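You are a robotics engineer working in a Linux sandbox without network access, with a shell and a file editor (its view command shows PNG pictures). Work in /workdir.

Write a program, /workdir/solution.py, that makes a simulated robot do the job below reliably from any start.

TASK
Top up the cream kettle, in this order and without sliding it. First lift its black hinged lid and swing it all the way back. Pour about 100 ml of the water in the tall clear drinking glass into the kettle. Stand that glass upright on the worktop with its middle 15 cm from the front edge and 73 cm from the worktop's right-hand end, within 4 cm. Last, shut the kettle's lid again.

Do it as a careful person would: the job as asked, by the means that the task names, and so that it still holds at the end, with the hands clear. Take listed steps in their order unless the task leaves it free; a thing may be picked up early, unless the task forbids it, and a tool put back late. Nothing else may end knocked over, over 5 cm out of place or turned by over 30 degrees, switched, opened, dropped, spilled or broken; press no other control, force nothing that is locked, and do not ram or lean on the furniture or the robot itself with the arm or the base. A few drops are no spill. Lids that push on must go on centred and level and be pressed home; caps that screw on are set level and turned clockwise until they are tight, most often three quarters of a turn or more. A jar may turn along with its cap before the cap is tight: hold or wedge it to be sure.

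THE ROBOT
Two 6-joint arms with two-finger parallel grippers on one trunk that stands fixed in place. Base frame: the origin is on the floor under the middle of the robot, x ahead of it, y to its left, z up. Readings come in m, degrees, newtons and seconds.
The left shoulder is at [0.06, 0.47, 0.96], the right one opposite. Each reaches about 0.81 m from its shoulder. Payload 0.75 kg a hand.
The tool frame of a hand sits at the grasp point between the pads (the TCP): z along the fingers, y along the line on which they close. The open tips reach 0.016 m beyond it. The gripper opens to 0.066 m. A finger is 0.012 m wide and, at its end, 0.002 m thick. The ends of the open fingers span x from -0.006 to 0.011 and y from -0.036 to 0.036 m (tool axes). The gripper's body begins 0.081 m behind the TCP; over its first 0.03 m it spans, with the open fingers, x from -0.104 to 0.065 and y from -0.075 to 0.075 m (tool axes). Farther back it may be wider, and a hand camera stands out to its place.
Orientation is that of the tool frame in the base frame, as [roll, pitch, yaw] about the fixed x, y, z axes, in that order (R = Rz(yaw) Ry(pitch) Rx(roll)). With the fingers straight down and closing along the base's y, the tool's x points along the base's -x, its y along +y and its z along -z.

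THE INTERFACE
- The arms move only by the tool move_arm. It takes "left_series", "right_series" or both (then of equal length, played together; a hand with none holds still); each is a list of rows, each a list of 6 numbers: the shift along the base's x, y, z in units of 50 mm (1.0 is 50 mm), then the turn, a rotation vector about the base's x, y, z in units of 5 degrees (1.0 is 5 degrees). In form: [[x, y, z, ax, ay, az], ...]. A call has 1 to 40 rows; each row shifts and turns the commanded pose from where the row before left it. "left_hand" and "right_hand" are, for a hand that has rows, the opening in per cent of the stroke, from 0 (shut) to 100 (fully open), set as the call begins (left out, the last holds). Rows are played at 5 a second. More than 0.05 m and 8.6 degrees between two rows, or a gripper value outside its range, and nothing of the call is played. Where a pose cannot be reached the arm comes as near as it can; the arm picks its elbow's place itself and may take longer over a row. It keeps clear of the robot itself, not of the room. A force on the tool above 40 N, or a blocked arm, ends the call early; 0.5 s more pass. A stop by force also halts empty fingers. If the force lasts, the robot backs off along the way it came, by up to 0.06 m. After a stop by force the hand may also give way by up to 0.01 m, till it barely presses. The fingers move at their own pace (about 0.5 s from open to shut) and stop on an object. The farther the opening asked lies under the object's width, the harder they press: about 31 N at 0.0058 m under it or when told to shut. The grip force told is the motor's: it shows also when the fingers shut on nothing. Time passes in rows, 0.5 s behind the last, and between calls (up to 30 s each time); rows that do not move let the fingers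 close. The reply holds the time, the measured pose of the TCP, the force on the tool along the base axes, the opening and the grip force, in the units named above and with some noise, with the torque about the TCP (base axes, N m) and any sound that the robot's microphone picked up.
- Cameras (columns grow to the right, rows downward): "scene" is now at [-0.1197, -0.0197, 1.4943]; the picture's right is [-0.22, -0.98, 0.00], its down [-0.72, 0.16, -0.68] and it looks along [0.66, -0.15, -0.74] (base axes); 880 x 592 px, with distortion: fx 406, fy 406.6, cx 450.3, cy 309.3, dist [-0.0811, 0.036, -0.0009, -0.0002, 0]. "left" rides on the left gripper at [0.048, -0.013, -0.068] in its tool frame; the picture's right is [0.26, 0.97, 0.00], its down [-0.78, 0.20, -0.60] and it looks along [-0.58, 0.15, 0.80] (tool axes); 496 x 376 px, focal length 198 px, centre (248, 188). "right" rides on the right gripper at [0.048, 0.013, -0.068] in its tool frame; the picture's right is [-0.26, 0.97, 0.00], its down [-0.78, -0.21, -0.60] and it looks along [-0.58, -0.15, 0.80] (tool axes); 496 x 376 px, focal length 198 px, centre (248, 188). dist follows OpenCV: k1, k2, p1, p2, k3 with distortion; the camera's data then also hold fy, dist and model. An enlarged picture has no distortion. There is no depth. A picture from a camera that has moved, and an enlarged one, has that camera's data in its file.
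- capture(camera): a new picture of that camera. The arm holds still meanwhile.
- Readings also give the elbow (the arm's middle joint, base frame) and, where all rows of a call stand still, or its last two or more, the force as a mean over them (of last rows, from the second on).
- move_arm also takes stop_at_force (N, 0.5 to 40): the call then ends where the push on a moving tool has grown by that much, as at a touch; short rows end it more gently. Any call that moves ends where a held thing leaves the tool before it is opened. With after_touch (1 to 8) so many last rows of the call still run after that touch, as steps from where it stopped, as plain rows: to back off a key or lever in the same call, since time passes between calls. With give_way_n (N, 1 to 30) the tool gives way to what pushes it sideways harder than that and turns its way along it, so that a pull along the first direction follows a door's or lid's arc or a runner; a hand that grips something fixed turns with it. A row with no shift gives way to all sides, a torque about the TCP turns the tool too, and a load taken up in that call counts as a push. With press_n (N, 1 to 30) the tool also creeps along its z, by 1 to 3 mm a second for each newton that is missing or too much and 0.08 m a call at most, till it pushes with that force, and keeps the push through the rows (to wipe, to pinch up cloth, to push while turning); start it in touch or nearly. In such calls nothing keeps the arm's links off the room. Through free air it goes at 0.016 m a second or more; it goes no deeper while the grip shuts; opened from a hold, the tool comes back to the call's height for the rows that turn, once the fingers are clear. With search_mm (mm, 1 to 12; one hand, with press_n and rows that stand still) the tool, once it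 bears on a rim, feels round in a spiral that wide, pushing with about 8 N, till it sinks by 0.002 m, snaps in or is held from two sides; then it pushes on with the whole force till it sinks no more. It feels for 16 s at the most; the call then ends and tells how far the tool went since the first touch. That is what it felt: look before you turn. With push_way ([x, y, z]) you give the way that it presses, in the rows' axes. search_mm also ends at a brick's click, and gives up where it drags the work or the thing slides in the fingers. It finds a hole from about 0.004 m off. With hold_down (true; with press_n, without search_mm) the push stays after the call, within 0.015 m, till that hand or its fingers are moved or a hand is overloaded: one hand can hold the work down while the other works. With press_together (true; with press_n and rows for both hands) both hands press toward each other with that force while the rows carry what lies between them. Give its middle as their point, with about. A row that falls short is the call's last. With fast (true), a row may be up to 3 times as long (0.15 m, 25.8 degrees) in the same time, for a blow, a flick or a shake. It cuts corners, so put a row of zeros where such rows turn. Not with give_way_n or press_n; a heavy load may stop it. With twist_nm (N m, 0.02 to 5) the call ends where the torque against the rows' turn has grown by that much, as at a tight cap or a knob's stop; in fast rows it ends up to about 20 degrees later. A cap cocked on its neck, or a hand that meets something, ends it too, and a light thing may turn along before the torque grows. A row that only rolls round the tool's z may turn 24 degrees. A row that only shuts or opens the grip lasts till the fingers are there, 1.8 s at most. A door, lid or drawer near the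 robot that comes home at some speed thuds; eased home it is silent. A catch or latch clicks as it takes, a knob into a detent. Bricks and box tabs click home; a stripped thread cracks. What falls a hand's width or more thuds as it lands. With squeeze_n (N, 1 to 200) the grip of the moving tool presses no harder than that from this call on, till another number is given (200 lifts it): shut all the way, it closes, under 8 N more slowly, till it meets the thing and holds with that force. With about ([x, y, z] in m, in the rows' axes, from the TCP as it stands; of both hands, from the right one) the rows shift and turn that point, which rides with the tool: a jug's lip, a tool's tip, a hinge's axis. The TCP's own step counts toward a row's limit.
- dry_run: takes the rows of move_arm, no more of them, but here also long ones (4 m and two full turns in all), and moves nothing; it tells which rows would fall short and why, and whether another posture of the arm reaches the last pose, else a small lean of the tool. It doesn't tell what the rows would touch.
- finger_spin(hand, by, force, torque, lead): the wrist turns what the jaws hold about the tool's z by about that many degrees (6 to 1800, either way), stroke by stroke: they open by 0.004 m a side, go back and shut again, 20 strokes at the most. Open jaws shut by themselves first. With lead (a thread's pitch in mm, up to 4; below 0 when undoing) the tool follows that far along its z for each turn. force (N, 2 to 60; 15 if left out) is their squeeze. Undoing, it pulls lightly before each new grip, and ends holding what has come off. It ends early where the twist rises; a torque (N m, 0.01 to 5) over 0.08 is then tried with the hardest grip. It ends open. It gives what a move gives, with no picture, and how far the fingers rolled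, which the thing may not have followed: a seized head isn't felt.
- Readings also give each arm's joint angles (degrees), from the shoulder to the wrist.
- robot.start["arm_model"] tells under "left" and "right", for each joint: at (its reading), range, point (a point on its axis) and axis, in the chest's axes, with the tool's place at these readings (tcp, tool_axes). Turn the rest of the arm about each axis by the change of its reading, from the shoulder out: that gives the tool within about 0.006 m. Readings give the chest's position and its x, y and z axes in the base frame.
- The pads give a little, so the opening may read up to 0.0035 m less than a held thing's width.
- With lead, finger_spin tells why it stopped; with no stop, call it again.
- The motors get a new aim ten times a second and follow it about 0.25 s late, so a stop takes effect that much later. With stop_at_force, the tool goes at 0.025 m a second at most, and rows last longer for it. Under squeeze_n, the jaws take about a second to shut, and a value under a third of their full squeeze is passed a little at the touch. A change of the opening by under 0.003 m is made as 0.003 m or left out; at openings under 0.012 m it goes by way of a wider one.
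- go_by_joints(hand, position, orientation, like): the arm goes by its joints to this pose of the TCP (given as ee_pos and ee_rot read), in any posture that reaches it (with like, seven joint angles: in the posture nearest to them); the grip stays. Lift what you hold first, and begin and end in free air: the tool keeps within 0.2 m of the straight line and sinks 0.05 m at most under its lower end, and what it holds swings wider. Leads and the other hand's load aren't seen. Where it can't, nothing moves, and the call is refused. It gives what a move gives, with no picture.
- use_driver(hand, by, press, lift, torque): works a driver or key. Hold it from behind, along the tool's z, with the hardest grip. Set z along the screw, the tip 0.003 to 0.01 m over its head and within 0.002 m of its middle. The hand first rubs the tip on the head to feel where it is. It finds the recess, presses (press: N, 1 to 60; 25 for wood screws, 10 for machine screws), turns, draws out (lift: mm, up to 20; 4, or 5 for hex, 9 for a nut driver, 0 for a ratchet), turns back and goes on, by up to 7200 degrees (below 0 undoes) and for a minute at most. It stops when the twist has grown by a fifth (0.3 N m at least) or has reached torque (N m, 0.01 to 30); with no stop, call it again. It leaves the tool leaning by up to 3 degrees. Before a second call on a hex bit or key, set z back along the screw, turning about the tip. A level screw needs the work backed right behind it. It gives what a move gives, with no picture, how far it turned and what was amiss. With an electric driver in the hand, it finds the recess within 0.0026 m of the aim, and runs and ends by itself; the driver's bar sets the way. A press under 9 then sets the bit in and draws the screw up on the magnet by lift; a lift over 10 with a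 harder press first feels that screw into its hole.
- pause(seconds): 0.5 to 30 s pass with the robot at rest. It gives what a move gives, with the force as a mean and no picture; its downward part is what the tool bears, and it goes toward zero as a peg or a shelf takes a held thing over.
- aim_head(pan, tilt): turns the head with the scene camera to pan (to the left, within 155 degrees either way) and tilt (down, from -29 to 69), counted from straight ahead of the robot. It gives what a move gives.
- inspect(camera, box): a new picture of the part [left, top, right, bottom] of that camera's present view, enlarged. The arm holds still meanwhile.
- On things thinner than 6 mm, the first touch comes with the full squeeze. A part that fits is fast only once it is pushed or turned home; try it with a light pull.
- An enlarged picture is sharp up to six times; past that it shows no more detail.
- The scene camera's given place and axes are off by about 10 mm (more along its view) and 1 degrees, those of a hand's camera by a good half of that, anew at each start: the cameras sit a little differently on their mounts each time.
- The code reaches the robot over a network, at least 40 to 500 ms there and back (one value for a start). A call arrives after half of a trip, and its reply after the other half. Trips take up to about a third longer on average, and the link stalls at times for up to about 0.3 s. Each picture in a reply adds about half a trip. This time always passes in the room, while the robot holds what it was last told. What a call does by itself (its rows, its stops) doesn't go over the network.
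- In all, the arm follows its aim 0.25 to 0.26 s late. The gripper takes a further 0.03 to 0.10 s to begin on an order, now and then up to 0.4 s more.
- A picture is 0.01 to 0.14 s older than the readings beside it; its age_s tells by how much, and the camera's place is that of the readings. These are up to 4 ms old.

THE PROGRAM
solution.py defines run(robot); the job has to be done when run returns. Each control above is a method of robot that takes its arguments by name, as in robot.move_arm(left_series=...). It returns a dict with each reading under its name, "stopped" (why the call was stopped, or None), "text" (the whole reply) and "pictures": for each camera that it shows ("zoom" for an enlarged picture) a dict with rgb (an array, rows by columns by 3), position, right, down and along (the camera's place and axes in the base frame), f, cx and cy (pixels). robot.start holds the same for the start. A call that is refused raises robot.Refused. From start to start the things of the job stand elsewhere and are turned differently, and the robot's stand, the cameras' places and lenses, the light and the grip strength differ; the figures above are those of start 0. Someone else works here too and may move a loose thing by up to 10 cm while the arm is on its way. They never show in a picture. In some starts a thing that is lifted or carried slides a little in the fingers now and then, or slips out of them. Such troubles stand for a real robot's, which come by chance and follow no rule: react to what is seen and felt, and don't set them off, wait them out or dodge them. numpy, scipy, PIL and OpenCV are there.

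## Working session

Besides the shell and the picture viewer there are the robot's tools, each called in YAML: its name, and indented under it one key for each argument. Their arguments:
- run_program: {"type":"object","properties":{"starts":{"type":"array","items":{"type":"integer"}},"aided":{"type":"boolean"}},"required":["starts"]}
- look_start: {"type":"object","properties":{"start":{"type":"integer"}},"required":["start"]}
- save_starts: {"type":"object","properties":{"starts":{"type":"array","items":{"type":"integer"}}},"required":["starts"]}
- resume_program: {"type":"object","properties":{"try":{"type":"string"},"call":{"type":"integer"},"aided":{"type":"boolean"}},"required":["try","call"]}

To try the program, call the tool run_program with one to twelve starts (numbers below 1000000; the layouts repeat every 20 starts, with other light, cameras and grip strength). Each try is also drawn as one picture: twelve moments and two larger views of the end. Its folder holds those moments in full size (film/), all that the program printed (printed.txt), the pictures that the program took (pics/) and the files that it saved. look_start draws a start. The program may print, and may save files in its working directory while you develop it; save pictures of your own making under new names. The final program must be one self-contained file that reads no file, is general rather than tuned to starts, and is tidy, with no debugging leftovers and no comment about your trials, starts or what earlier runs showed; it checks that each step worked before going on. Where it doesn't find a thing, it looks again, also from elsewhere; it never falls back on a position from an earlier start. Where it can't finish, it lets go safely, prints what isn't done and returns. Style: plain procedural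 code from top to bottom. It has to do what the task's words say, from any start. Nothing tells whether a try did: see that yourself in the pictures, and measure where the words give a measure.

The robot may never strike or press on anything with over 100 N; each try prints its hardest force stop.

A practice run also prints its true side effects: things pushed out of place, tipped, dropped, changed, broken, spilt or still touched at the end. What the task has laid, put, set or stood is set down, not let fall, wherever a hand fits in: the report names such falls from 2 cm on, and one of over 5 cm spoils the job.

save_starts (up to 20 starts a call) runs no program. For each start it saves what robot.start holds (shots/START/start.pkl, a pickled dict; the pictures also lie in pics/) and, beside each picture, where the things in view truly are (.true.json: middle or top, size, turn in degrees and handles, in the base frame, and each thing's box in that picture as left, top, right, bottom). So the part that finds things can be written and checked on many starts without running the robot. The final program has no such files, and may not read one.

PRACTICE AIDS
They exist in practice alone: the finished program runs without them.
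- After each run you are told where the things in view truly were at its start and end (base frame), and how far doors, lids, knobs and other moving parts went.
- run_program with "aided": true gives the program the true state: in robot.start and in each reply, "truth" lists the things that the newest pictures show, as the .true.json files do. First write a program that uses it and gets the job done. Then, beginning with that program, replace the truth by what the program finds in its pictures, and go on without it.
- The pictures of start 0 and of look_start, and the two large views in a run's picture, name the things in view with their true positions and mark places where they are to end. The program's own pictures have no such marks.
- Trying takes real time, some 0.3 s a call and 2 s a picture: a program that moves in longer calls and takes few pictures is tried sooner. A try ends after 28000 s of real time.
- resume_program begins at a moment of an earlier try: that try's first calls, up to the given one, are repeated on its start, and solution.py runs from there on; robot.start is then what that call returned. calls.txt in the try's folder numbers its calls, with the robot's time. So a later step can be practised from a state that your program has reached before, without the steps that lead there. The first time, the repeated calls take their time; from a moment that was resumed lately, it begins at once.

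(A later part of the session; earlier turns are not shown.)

View /workdir/pics/z.png

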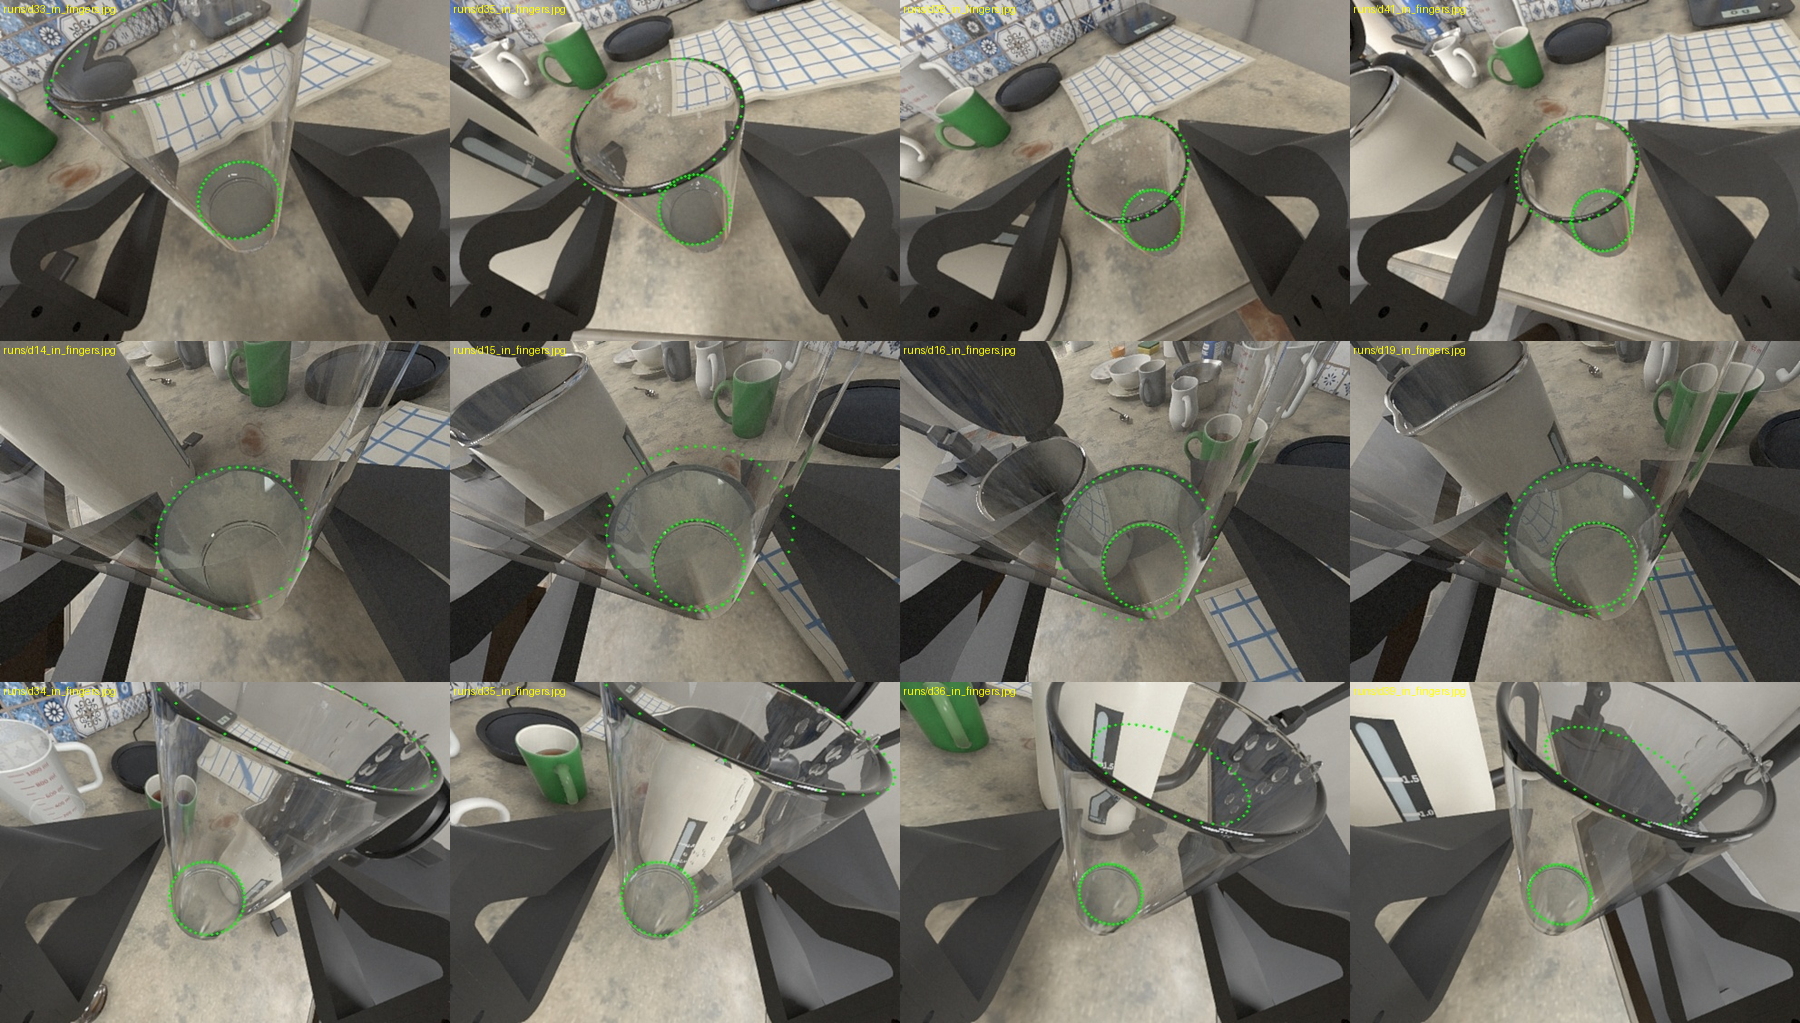

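```bash
cd /workdir && wc -l src/*.py && cat src/a_head.py
```

```text
  239 src/a_head.py
  261 src/b_plan.py
  276 src/c_vision.py
  208 src/d_find.py
  170 src/e_move.py
  384 src/f_job.py
   23 src/z_dbg.py
 1561 total
"""Top up the kettle from the tall glass, stand the glass at its place, shut the lid."""
import cv2
import numpy as np
from scipy.optimize import least_squares
from scipy.spatial.transform import Rotation

X, Y, Z = np.eye(3)
HANDS = ("left", "right")
OTHER = {"left": "right", "right": "left"}

# The job
POUR_ML = 100.0
ENOUGH_ML = 85.0
GOAL_FROM_EDGE = 0.15
GOAL_FROM_END = 0.73
WORKTOP_Z = 0.91

# The kettle, in its own frame: origin under its axis, x toward the handle
RIM_Z = 0.196
MOUTH_R = 0.055
HINGE = np.array([0.0625, 0.0, 0.199])
KNOB = np.array([-0.012, 0.0, 0.2195])
LID_OPEN = 82.0

# The glass
GLASS_H = 0.15
GLASS_R = 0.0315
RIM_R = 0.031
BORE_R = 0.0287
FLOOR_H = 0.013
GRIP_HEIGHT = 0.09
GRIP_PITCH = 20.0
LIFT = 0.03
STREAM_THROW = 0.012
POUR_LAG = 1.1  # degrees of tilt that the water needs to get over the lip

# The arms
SHOULDER = {"left": np.array([0.06, 0.47, 0.96]), "right": np.array([0.06, -0.47, 0.96])}
INWARD = {"left": -1, "right": 1}
UPPER_ARM, FOREARM, WRIST_TO_TCP, ARM_BEND = 0.3059, 0.300, 0.1998, 11.25
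JOINT_LOW = np.array([-175, -104, 2, -175, -105, -175])
JOINT_HIGH = np.array([175, 70, 178, 175, 126, 175])
JOINT_PLAY = np.array([0.14, 0.8, 0.38, 0.15, 0.2, 0.12])  # degrees by which friction holds a joint back
SHOULDER_SAG = 4.0  # degrees for each metre that the wrist is held out

# A grip on the glass: the hand, whether its wrist is bent inward (1) or outward (-1), and the
# wrist's posture. The joints' limits allow no change of grip while the glass is held.
GRIPS = [(hand, way, posture) for hand in HANDS for way in (1, -1) for posture in (0, 1)]
RELAY_COST = 6.0

DICE = np.random.default_rng(0)


class Trouble(Exception):
    """A step cannot be finished."""


# ---------------------------------------------------------------- geometry

def unit(v):
    v = np.asarray(v, float)
    return v / (np.linalg.norm(v, axis=-1, keepdims=True) + 1e-12)


def rotation(vector):
    """Rotation matrices for rotation vectors in degrees."""
    vector = np.radians(np.asarray(vector, float))
    return Rotation.from_rotvec(vector.reshape(-1, 3)).as_matrix().reshape(vector.shape + (3,))


def turn(axis, degrees):
    return rotation(np.asarray(degrees, float)[..., None] * axis)


def flip(R):
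    return np.swapaxes(R, -1, -2)


def turn_between(A, B):
    """The rotation vectors, in degrees, that take the axes A to the axes B."""
    D = B @ flip(A)
    return np.degrees(Rotation.from_matrix(D.reshape(-1, 3, 3)).as_rotvec()).reshape(D.shape[:-1])


def swing_between(a, b):
    """The shortest rotation vector, in degrees, that takes the direction a to the direction b."""
    return unit(np.cross(a, b)) * np.degrees(np.arccos(np.clip(a @ b, -1, 1)))


def apply(R, v):
    return (R @ np.asarray(v, float)[..., None])[..., 0]


def grid(*axes):
    return np.stack(np.meshgrid(*axes, indexing="ij"), -1).reshape(-1, len(axes))


def bearing(v):
    return np.degrees(np.arctan2(v[..., 1], v[..., 0]))


def tool_axes(azimuth, pitch):
    """Fingers pointing to the azimuth and down by the pitch, with the hand camera on top."""
    return turn(Z, azimuth) @ turn(Y, 90 + np.asarray(pitch)) @ turn(Z, 180)


# ---------------------------------------------------------------- arm model

def arm_pose(hand, q):
    side, q = INWARD[hand], q.T
    swing = turn(Z, side * q[0])
    fore = swing @ turn(Y, q[1] + q[2])
    R = fore @ turn(Z, side * q[3]) @ turn(Y, q[4]) @ turn(Z, side * q[5])
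    elbow = SHOULDER[hand] + swing @ turn(Y, q[1] + ARM_BEND) @ Z * UPPER_ARM
    return elbow + fore[..., 2] * FOREARM + R[..., 2] * WRIST_TO_TCP, R


def arm_joints(hand, p, R):
    """Joint angles for both wrist postures, the elbow, the wrist and the reach to spare."""
    side = INWARD[hand]
    wrist = p - R[..., 2] * WRIST_TO_TCP
    w = wrist - SHOULDER[hand]
    spare = UPPER_ARM + FOREARM - np.linalg.norm(w, axis=-1)
    d = UPPER_ARM + FOREARM - np.clip(spare, 1e-4, 0.55)
    swing = bearing(w)
    lean = np.degrees(np.arctan2(np.hypot(w[..., 0], w[..., 1]), w[..., 2])
                      - np.arccos((UPPER_ARM ** 2 + d ** 2 - FOREARM ** 2) / (2 * UPPER_ARM * d)))
    fold = np.degrees(np.arccos((d ** 2 - UPPER_ARM ** 2 - FOREARM ** 2) / (2 * UPPER_ARM * FOREARM)))
    upper = turn(Z, swing) @ turn(Y, lean)
    W = flip(upper @ turn(Y, fold)) @ R
    bend = np.degrees(np.arccos(np.clip(W[..., 2, 2], -1, 1)))
    q = [np.stack([side * swing, lean - ARM_BEND, fold + ARM_BEND, side * bearing(s * W[..., 2]), s * bend,
                   side * bearing(s * W[..., 2, :] * [-1, 1, 1])], -1) for s in (1, -1)]
    return np.array(q), SHOULDER[hand] + upper[..., 2] * UPPER_ARM, wrist, spare


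def displaced(hand, posture, p, R, error):
    """The poses with an error added: degrees for each joint, then a shift and a turn of the whole."""
    p, R = arm_pose(hand, arm_joints(hand, p, R)[0][posture] + error[:6])
    return p + error[6:9], rotation(error[9:]) @ R


def ease(hand, p, R):
    """For paths p[..., step, 3] and both wrist postures: the least margin, in degrees or
    millimetres, to a joint's limit, to the straight wrist and to the reach at which the joints'
    friction begins to read as a hard push."""
    q, _, _, spare = arm_joints(hand, p, R)
    q = np.degrees(np.unwrap(np.radians(q), axis=-2))
    to_limit = np.minimum(q - JOINT_LOW, JOINT_HIGH - q).min(-1)
    return np.minimum(np.minimum(to_limit, 1.5 * (np.abs(q[..., 4]) - 10)), 800 * (spare - 0.02)).min(-1)


def hand_balls(opening):
    """Balls (x, y, z, radius) in the tool frame that fill the gripper."""
    finger = [(-.001, .001, .013, .003), (.007, .001, .013, .003), (-.003, .003, 0, .004), (.009, .003, 0, .004),
              (-.006, .005, -.015, .005), (.012, .005, -.015, .005), (-.011, .008, -.03, .007),
              (.017, .008, -.03, .007), (-.016, .012, -.05, .011), (.024, .012, -.05, .011),
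              (-.012, .012, -.07, .013), (.02, .012, -.07, .013)]
    balls = [(x, s * (opening / 2 + y), z, r) for s in (1, -1) for x, y, z, r in finger]
    balls += [(x, y, -.096, .019) for x in (-.018, .018) for y in (-.06, -.03, 0, .03, .06)]
    balls += [(-.087, 0, -.116, .031), (-.05, 0, -.125, .022), (.052, 0, -.072, .022),
              (0, 0, -.145, .04), (0, 0, -.2, .045)]
    return np.array(balls)


def loaded_balls(hold):
    """The same for a gripper with the glass in it; hold is the glass's pose in the tool frame."""
    glass = [(0, 0, z, GLASS_R) for z in (0.035, 0.06, 0.09, 0.115)]
    glass += [(*(turn(Z, a) @ X * 0.026)[:2], z, 0.007) for a in range(0, 360, 45) for z in (0.006, 0.144)]
    glass = np.array(glass)
    glass[:, :3] = hold[0] + glass[:, :3] @ hold[1].T
    return np.vstack([hand_balls(2 * GLASS_R), glass])


def arm_balls(hand, p, R, balls):
    """Middles and radii of the balls that fill the hand and the forearm at these poses."""
    _, elbow, wrist, _ = arm_joints(hand, p, R)
    part = np.array([[0.2], [0.4], [0.6], [0.8]])
    fore = wrist[..., None, :] * (1 - part) + elbow[..., None, :] * part
    middles = np.concatenate([p[..., None, :] + balls[:, :3] @ flip(R), fore], -2)
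    return middles.astype(np.float32), np.r_[balls[:, 3], [0.04] * 4]


# ---------------------------------------------------------------- room model

def to_corner(a, b):
    return np.hypot(np.maximum(a, 0), np.maximum(b, 0)) + np.minimum(np.maximum(a, b), 0)


def to_segment(P, a, b):
    d = np.subtract(b, a)
    t = np.clip((P - a) @ d / (d @ d), 0, 1)
    return np.linalg.norm(P - a - t[..., None] * d, axis=-1)


def to_body(P):
    """Distance from points in the kettle's frame to its body, spout, handle and switch."""
    d = to_corner(np.hypot(P[..., 0], P[..., 1]) - (0.082 - 0.112 * P[..., 2]), P[..., 2] - RIM_Z)
    for a, b, r in (([-.05, 0, .18], [-.074, 0, .188], .011), ([.06, 0, .177], [.113, 0, .179], .012),
                    ([.123, 0, .168], [.127, 0, .05], .013), ([.04, -.07, .022], [.055, -.1, .022], .018)):
        d = np.minimum(d, to_segment(P, a, b) - r)
    return d


def to_lid(P, angle, with_knob=True):
    cos, sin = np.cos(np.radians(angle)), np.sin(np.radians(angle))
    x, y, z = P[..., 0] - HINGE[0], P[..., 1], P[..., 2] - HINGE[2]
    u, v = x * cos - z * sin + HINGE[0], x * sin + z * cos
    out = np.hypot(u, y)
    dome = 0.009 - 0.006 * np.minimum(out / 0.059, 1) ** 2
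    d = to_corner(np.maximum(out - 0.059, -0.038 - u), np.maximum(-0.003 - v, v - dome))
    if with_knob:
        d = np.minimum(d, np.sqrt((u - KNOB[0]) ** 2 + y ** 2 + (v - 0.02) ** 2) - 0.012)
    return d


def to_room(room, P):
    """Distance to the standing glass, the worktop, the crockery at its back and the wall cabinet."""
    back, up = P[..., 0] - room["edge"], P[..., 2] - WORKTOP_Z
    d = np.minimum(to_corner(0.33 - back, up - 0.11), to_corner(0.45 - back, up - 0.3))
    d = np.minimum(d, np.minimum(up + 0.012, to_corner(0.34 - back, 0.48 - up)))
    if room["glass"] is not None:
        off = P - room["glass"]
        d = np.minimum(d, to_corner(np.hypot(off[..., 0], off[..., 1]) - GLASS_R, off[..., 2] - GLASS_H))
    return d


def in_kettle(room, P):
    return (P - room["kettle"]) @ turn(Z, room["yaw"])


def gaps(room, hand, p, R, balls, others=()):
    """The arm's least distance to everything known, in millimetres, at each pose."""
    P, r = arm_balls(hand, p, R, balls)
    K = in_kettle(room, P)
    d = np.minimum(np.minimum(to_body(K), to_lid(K, room["lid"])), to_room(room, P))
    for middle, radius in others:
        d = np.minimum(d, np.linalg.norm(P - middle, axis=-1) - radius)
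    return 1000 * (d - r).min(-1)
```

```bash
cd /workdir && cat src/f_job.py
```

```text
# ---------------------------------------------------------------- the steps of the job

HEAD_POSES = ((-10, 38), (-25, 45), (10, 45), (-15, 28))


def calibrate_hand(bot, hand):
    """Finds how the hand camera is mounted, turning the hand till its fingers show against a light ground."""
    mounts = [hand_mount(hand, bot["robot"].start["pictures"][hand])]
    while mounts[-1][2] < 0.85 and len(mounts) < 4:
        here, R = pose(bot, hand)
        follow(bot, hand, here + Z * 0.01, turn(Z, 25 * INWARD[hand]) @ R)
        mounts.append(hand_mount(hand, call(bot, "capture", camera=hand)["pictures"][hand]))
    dbg('mount', hand, [((m[0] - nominal_mount(hand)[0]).round(4), round(float(m[2]), 2)) for m in mounts])
    return max(mounts, key=lambda mount: mount[2])


def survey(bot, room):
    """Calibrates the head camera and finds the worktop's corner."""
    cams = [aim_head(bot, *aim) for aim in ((15, 56), (-25, 56), HEAD_POSES[0])]
    bot["head"] = head_mount_error(cams)
    bot["view"] = remounted(cams[2], bot["head"])
    corner = worktop_corner(remounted(cams[1], bot["head"]))
    for aim in HEAD_POSES:
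        corner = corner or worktop_corner(aim_head(bot, aim[0] - 10, aim[1] + 15))
    if not corner:
        raise Trouble("the worktop's corner was not found")
    dbg('corner', corner, 'head', bot['head'])
    room.update(edge=corner[0], end=corner[1], eye=bot["view"]["position"])


def views(bot):
    """A new picture, and then more from other head poses for as long as they are asked for."""
    yield head_picture(bot)
    for aim in HEAD_POSES[::-1]:
        yield aim_head(bot, *aim)


def find_kettle(bot, room):
    bot["heard"] = ""
    for view in views(bot):
        for top in likely_places(view, room, jug_shape, RIM_Z, 0.005, 2):
            zoom = head_zoom(bot, top - Z * 0.05, 0.18)
            x, shown = kettle_in_zoom(zoom, top)
            dbg('kettle', x, shown, pic=(zoom, kettle_shape, x))
            if shown > 0.55:
                room.update(kettle=np.r_[x[:2], WORKTOP_Z], yaw=x[3], lid=min(round(x[6]), LID_OPEN))
                return
    raise Trouble("the kettle was not found")


def find_glass(bot, room):
    for view in views(bot):
        for rim in likely_places(view, room, rim_shape, GLASS_H, 0.002, 3):
            zoom = head_zoom(bot, rim - Z * 0.06, 0.1)
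            x, rim_shown = rim_in_zoom(zoom, np.r_[rim, 0, 0, 0, 0], 0.006, 0.5)
            x, water_shown = water_in_zoom(zoom, x, 0.5, (0.02, GLASS_H - FLOOR_H))
            dbg('glass', x, rim_shown, water_shown, volume_at(x[6]), pic=(zoom, glass_shape, x))
            if rim_shown > 0.5 and water_shown > 0.4:
                foot = np.r_[x[:2], WORKTOP_Z]
                room.update(glass=foot, stood=foot, depth=x[6])
                return
    raise Trouble("the glass was not found")


def kettle_placing(room):
    return np.r_[room["kettle"] + Z * RIM_Z, room["yaw"], 0, 0, room["lid"]]


def check_kettle(bot, room, hand):
    """Makes sure that the kettle still stands where it was, with its lid up."""
    expected = kettle_placing(room)
    zoom = without_arms(head_zoom(bot, expected[:3] - Z * 0.05, 0.18), balls_of(bot, hand))
    x, borne_out = fit(zoom, kettle_shape, expected, expected, [0.005] * 3 + [3, 0.4, 0.4, 3], (0.006, 0.003, 0.002))
    dbg('kettle check', x - expected, share(borne_out), share(borne_out[-42:]), pic=({**zoom, 'rgb': zoom['rgb'] * np.where(zoom['mask'][..., None], [1, .5, .5], 1)}, kettle_shape, x))
    if np.nanmean(np.r_[borne_out, 1, 1, 1]) < 0.4 or np.linalg.norm((x - expected)[:2]) > 0.008 or "click" in bot["heard"]:
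        raise Trouble("the kettle is not as it was")


def arm_error(hand, posture, looks, expected):
    """What has to be added to the arm's read poses so that all its looks show the kettle where it is.
    A look holds the tool's read place and axes, and the kettle's placing as it was seen."""
    p, R, seen, axes = (np.array(part) for part in zip(*[(*look, axes_of(look[2])) for look in looks]))
    spread = np.repeat([0.8, 2.5, 0.005, 0.7], 3)

    def misses(error):
        true_p, true_R = displaced(hand, posture, p, R, error)
        turned = true_R @ flip(R)
        return np.r_[error / spread / 2, (true_p + apply(turned, seen[:, :3] - p) - expected[:3]).ravel() / 0.001,
                     turn_between(axes_of(expected), turned @ axes).ravel() / 0.6]

    return least_squares(misses, np.zeros(12), loss="soft_l1", x_scale=spread).x


def rehearse_swing(bot, room, hand, option, posture):
    """Takes the open hand backward along the first part of the lid's swing, clear of the kettle,
    and learns the arm's error from looks at the kettle on the way."""
    expected, looks, error = kettle_placing(room), [], np.zeros(12)
    seen = expected
    p, R = aloof(*knob_path(room, option, np.linspace(45, 0, 13)))
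    travel(bot, room, hand, (p[0], R[0]), posture, 100)
    for k in range(0, len(p), 4):
        if k:
            follow(bot, hand, *displaced(hand, posture, p[k - 3:k + 1], R[k - 3:k + 1], -error), 0.012, 4.0)
        cam = hand_picture(bot, hand)
        seen, shown = kettle_from_hand(cam, expected, seen)
        if shown > 0.6:
            looks.append((*pose(bot, hand), seen))
            error = arm_error(hand, posture, looks, expected)
        off, turned = offset_of(bot, hand, seen, expected)
        dbg('knob look', hand, 45 - 3.75 * k, shown, off, turn_between(np.eye(3), turned), joints(bot, hand), pic=(cam, kettle_shape, seen))
    if shown <= 0.6:
        raise Trouble("the kettle is not where it was")
    dbg('arm error', error, [((displaced(hand, posture, l[0], l[1], error)[0] + displaced(hand, posture, l[0], l[1], error)[1] @ l[1].T @ (l[2][:3] - l[0]) - expected[:3]) * 1000).round(1) for l in looks])
    return error


def open_lid(bot, room):
    """Lifts the lid by its knob and swings it back, in short steps that each make up for the last.
    The hand stops just short of the lid's stop, onto which the lid then sinks."""
    hand, option, posture = choose_hand(room, plan_opening)
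    error = rehearse_swing(bot, room, hand, option, posture)
    angles = np.r_[0, 2.5, 5, 9, np.linspace(15, LID_OPEN - 1.5, 10)]
    p, R = displaced(hand, posture, *knob_path(room, option, angles), -error)
    settle(bot, hand, p[0], R[0], (2, 1, 2.5))
    set_grip(bot, hand, 0)
    dbg('knob grip', width(bot, hand), (pose(bot, hand)[0] - p[0]) @ R[0] * 1000, option)
    if not 0.017 < width(bot, hand) < 0.03:
        raise Trouble("the lid's knob was missed")
    p = p + R @ ((pose(bot, hand)[0] - p[0]) @ R[0])
    for k in range(1, len(p)):
        follow(bot, hand, p[k], R[k], 0.005, 3.0)
    set_grip(bot, hand, 100)
    room["lid"] = LID_OPEN
    here, R = pose(bot, hand)
    follow(bot, hand, here - R[:, 2] * 0.06 + R[:, 0] * 0.025, R)
    fold(bot, room, hand)


def shut_lid(bot, room):
    """Tips the lid forward with the fingertips, which cannot drag the kettle, till it sinks shut."""
    hand, option, posture = choose_hand(room, plan_shutting)
    p, R = sweep_path(room, option)
    travel(bot, room, hand, (p[0], R[0]), posture, 0)
    check_kettle(bot, room, hand)
    follow(bot, hand, p, R, 0.007)
    room["lid"] = 0
    dbg('shut', hand, option, bot['heard'])
    fold(bot, room, hand)


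def azimuth_at(room, grip, foot):
    score, azimuth = (part[grip[2], 0] for part in side_access(room, *grip[:2], foot[None]))
    if not np.isfinite(score):
        raise Trouble("the glass's place is out of reach")
    return azimuth


def take_glass(bot, room, grip):
    """Lines the open fingers up with the standing glass, grips it and lifts it."""
    hand, foot = grip[0], room["glass"]
    azimuth = azimuth_at(room, grip, foot)
    p, R = side_path(foot, azimuth)
    travel(bot, room, hand, (p[0], R[0]), grip[2], 100)
    expected = np.r_[foot + Z * GLASS_H, 0, 0, 0, room["depth"]]
    seen = expected
    for k, span, lean, least in ((1, 0.027, 4, 0.85), (1, 0.009, 1, 0.5), (2, 0.009, 1, 0.5)):
        cam = hand_picture(bot, hand)
        seen, rim_shown, water_shown = glass_from_hand(cam, np.r_[seen[:6], expected[6]], span, lean)
        off, turned = offset_of(bot, hand, seen, expected)
        dbg('glass look', hand, rim_shown, water_shown, off, turn_between(np.eye(3), turned), seen[6], pic=(cam, glass_shape, seen))
        if rim_shown + water_shown < least:
            raise Trouble("the glass is not where it was")
        settle(bot, hand, p[k] + off, turned @ R[k], (3, 1, 3), 4 if k == 1 else 2)
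    dbg('at glass', (pose(bot, hand)[0] - p[2] - off) @ R[2], bot['now'][hand + '_ft_force'])
    set_grip(bot, hand, 0)
    dbg('glass grip', width(bot, hand), bot['now'][hand + '_grasp_force'])
    if not holds_glass(bot, hand):
        raise Trouble("the glass was missed")
    here, R = pose(bot, hand)
    bot.update(grip=grip, seen=side_hold(), hold=side_hold())
    check_hold(bot, room)
    bot["hold"] = R.T @ (foot - here), R.T @ turn(Z, azimuth)
    look_at_held_glass(bot, WORKTOP_Z + GLASS_H)
    room["glass"] = None
    follow(bot, hand, here + Z * LIFT, R, 0.008)


def holds_glass(bot, hand):
    return 0.05 < width(bot, hand) < 0.0645


def glass_pose(bot, key="hold"):
    """The held glass's foot and axes. "hold" is how it lies in the tool frame once the head camera
    has made good the arm's error, "seen" how the hand's own camera sees it there."""
    p, R = pose(bot, bot["grip"][0])
    return p + R @ bot[key][0], R @ bot[key][1]


def held_placing(bot, key, depth):
    foot, axes = glass_pose(bot, key)
    return np.r_[foot + axes[:, 2] * GLASS_H, 0, swing_between(Z, axes[:, 2])[:2], depth]


def move_hold(bot, key, old, new):
    """Moves the glass in the tool frame as from one placing to another."""
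    (p, R), (foot, axes) = pose(bot, bot["grip"][0]), glass_pose(bot, key)
    swing = rotation(swing_between(axes_of(old)[:, 2], axes_of(new)[:, 2]))
    bot[key] = R.T @ (new[:3] + swing @ (foot - old[:3]) - p), R.T @ swing @ axes


def check_hold(bot, room):
    """Looks at the glass with the hand's camera and allows for a slide in the fingers.
    Returns how far its foot has slid since the last look."""
    hand, before = bot["grip"][0], bot["seen"][0]
    if not holds_glass(bot, hand):
        raise Trouble("the glass slipped out")
    cam = hand_picture(bot, hand)
    last = held_placing(bot, "seen", room["depth"])
    x, rim_shown, water_shown = glass_in_fingers(cam, last)
    dbg('in fingers', hand, rim_shown, water_shown, (x - last) * [1000, 1000, 1000, 1, 1, 1, 1000], width(bot, hand), pic=(cam, glass_shape, x))
    if rim_shown + water_shown > 0.9 and (np.abs(x - last)[:6] > [0.003] * 3 + [2] * 3).any():
        for key in ("seen", "hold"):
            move_hold(bot, key, last, x)
    return np.linalg.norm(bot["seen"][0] - before)


def look_at_held_glass(bot, rim_height=None):
    """Measures with the head camera where the upright glass is; its distance too, if the rim's height is known."""
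    hand, expected = bot["grip"][0], held_placing(bot, "hold", 0)
    zoom = without_arms(head_zoom(bot, expected[:3] - Z * 0.06, 0.105), balls_of(bot, hand))
    x, shown = rim_in_zoom(zoom, expected, 0.025, 2)
    if rim_height:
        sight = x[:3] - zoom["position"]
        x = np.r_[x[:3] + sight * (rim_height - x[2]) / sight[2], 0, 0, 0, 0]
    dbg('held', hand, (x - expected)[:3] * 1000, (x - expected)[4:6], shown, pic=(zoom, rim_shape, x))
    if shown > 0.5:
        move_hold(bot, "hold", expected, x)


def carry(bot, room, end):
    """Takes the glass slowly to where this tool pose has it, and checks the hold every few centimetres."""
    hand, (foot, axes) = bot["grip"][0], bot["hold"]
    p, R = plan_route(room, hand, posture_of(bot, hand), pose(bot, hand), end, loaded_balls(bot["hold"]),
                      balls_of(bot, OTHER[hand]), foot)
    gone = np.cumsum(np.linalg.norm(np.diff(p, axis=0), axis=1))
    legs = (gone / (gone[-1] + 1e-6) * np.ceil(gone[-1] / 0.1)).astype(int)
    dbg('carry', (p + R @ foot - [room['edge'], 0, WORKTOP_Z])[::8].round(2).tolist())
    for leg in np.unique(legs):
        k = np.flatnonzero(legs == leg) + 1
        follow(bot, hand, *carrying(bot["hold"], p[k] + R[k] @ foot, R[k] @ axes), 0.015)
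        if check_hold(bot, room) > 0.015:
            raise Trouble("the glass has slid in the fingers")
    look_at_held_glass(bot)


def put_glass(bot, room, foot):
    """Stands the glass on the worktop, lets go and takes the hand away."""
    hand = bot["grip"][0]
    axes = turn(Z, azimuth_at(room, bot["grip"], foot))
    carry(bot, room, carrying(bot["hold"], foot + Z * LIFT, axes))
    settle(bot, hand, *carrying(bot["hold"], foot + Z * 0.018, axes), tries=2)
    look_at_held_glass(bot)
    follow(bot, hand, *carrying(bot["hold"], foot + Z * 0.005, axes), 0.004)
    dbg('near', pose(bot, hand)[0] - carrying(bot["hold"], foot, axes)[0], bot['now'][hand + '_ft_force'])
    play(bot, hand, *carrying(bot["hold"], foot - Z * 0.014, axes), 0.003, 2.0, stop_at_force=7)
    dbg('down', pose(bot, hand)[0] - carrying(bot["hold"], foot, axes)[0], bot['now'][hand + '_ft_force'])
    room["glass"] = foot
    let_go(bot, hand)
    fold(bot, room, hand)


def let_go(bot, hand):
    """Opens the hand and draws it straight back."""
    set_grip(bot, hand, 100)
    bot["grip"] = None
    here, R = pose(bot, hand)
    follow(bot, hand, here - turn(Z, bearing(R[:, 2]))[:, 0] * 0.06 + Z * 0.01, R, 0.01)


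def poured(room):
    return room["full"] - volume_at(room["depth"])


def pour(bot, room):
    """Tilts the glass over the kettle till only so much can stay in it, and rights it again.
    After a pour that fell short, it aims for somewhat more."""
    hand = bot["grip"][0]
    score, option = plan_pour(room, bot["grip"], bot["hold"])
    if option is None:
        raise Trouble("the kettle cannot be reached with the glass")
    dbg('pour plan', score, option)
    carry(bot, room, [part[0] for part in pour_path(room, bot["hold"], option, [0])])
    check_kettle(bot, room, hand)
    tilt = tilt_that_leaves(room["full"] - POUR_ML - (POUR_ML - poured(room)) * room["pours"] / 2) + POUR_LAG
    brim = min(tilt_that_leaves(volume_at(room["depth"])), tilt) - 6
    try:
        follow(bot, hand, *pour_path(room, bot["hold"], option, np.linspace(0, brim, 20)), 0.02, 5.0)
        follow(bot, hand, *pour_path(room, bot["hold"], option, np.linspace(brim, tilt, 8)), 0.004, 1.0)
        dbg('pouring', tilt, pic=(head_zoom(bot, room['kettle'] + Z * .2, .18), None, None))
        call(bot, "pause", seconds=2.0)
        dbg('tilt', tilt, 'reached', np.degrees(np.arccos(glass_pose(bot)[1][2, 2])), bot['heard'])
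        room.update(pours=room["pours"] + 1, depth=depth_of(room["full"] - POUR_ML))
    finally:
        tilt = np.degrees(np.arccos(glass_pose(bot)[1][2, 2]))
        follow(bot, hand, *pour_path(room, bot["hold"], option, np.linspace(tilt, 0, 24)[1:]), 0.02, 5.0)
    check_hold(bot, room)


def next_step(bot, room):
    """Looks round and does what is due. Returns True once nothing is left to do."""
    find_kettle(bot, room)
    find_glass(bot, room)
    room.setdefault("full", volume_at(room["depth"]))
    to_pour = poured(room) < ENOUGH_ML and room["pours"] < 3
    dbg('STEP poured', poured(room), 'lid', room['lid'], 'to goal', room['glass'] - goal_of(room))
    if to_pour and not room["lid"]:
        open_lid(bot, room)
    elif to_pour and room["lid"] < LID_OPEN - 4:
        shut_lid(bot, room)
    elif to_pour or np.linalg.norm(room["glass"] - goal_of(room)) > 0.02:
        grip, foot = plan_carry(room, to_pour)
        take_glass(bot, room, grip)
        if foot is None:
            pour(bot, room)
            _, foot = plan_carry(room, False, grip)
        put_glass(bot, room, foot)
    elif room["lid"]:
        shut_lid(bot, room)
    else:
        return True


def nearest_place(bot, room):
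    """Where the held glass can soonest be stood."""
    (hand, way, posture), feet = bot["grip"], np.vstack([free_places(room)[0], room["stood"]])
    access = side_access(room, hand, way, feet)[0][posture]
    return feet[(0.003 * access - np.linalg.norm((feet - glass_pose(bot)[0])[:, :2], axis=1)).argmax()]


def clear_hands(bot, room):
    """After a step that broke off: stands a held glass down, and takes both hands out of the way."""
    if bot["grip"] and holds_glass(bot, bot["grip"][0]):
        check_hold(bot, room)
        put_glass(bot, room, nearest_place(bot, room))
    for hand in HANDS:
        if not is_folded(bot, hand):
            let_go(bot, hand)
            dbg('recover', pic=(head_picture(bot), None, None))
            here, R = pose(bot, hand)
            follow(bot, hand, here + Z * np.clip(WORKTOP_Z + 0.26 - here[2], 0.01, 0.16), R, 0.02)
            fold(bot, room, hand)


def left_undone(room):
    if "full" not in room:
        return "nothing was done"
    placed = room["glass"] is not None and np.linalg.norm(room["glass"] - goal_of(room)) < 0.035
    faults = ((poured(room) < ENOUGH_ML, f"only {max(poured(room), 0):.0f} ml are poured"),
              (not placed, "the glass is not at its place"), (room["lid"], "the lid is not shut"))
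    return "; ".join(text for wrong, text in faults if wrong)


def run(robot):
    bot = {"robot": robot, "now": robot.start, "heard": "", "head": np.zeros(6), "grip": None,
           "play": {hand: np.zeros(6) for hand in HANDS}}
    room = {"lid": 0.0, "glass": None, "pours": 0, "troubles": 0}
    for steps_left in range(20, -1, -1):
        try:
            if "mount" not in bot:
                survey(bot, room)
                bot["mount"] = {hand: calibrate_hand(bot, hand) for hand in HANDS}
            if "kettle" in room:
                clear_hands(bot, room)
            if not steps_left or room["troubles"] > 5 or next_step(bot, room):
                break
        except Trouble as trouble:
            dbg('TROUBLE', trouble, pic=(head_picture(bot), None, None))
            print(f"Trying again: {trouble}.")
            room["troubles"] += 1
            if room["troubles"] > 8:
                break
    print(f"Not finished: {left_undone(room)}." if left_undone(room) else f"Done: {poured(room):.0f} ml poured.")
```

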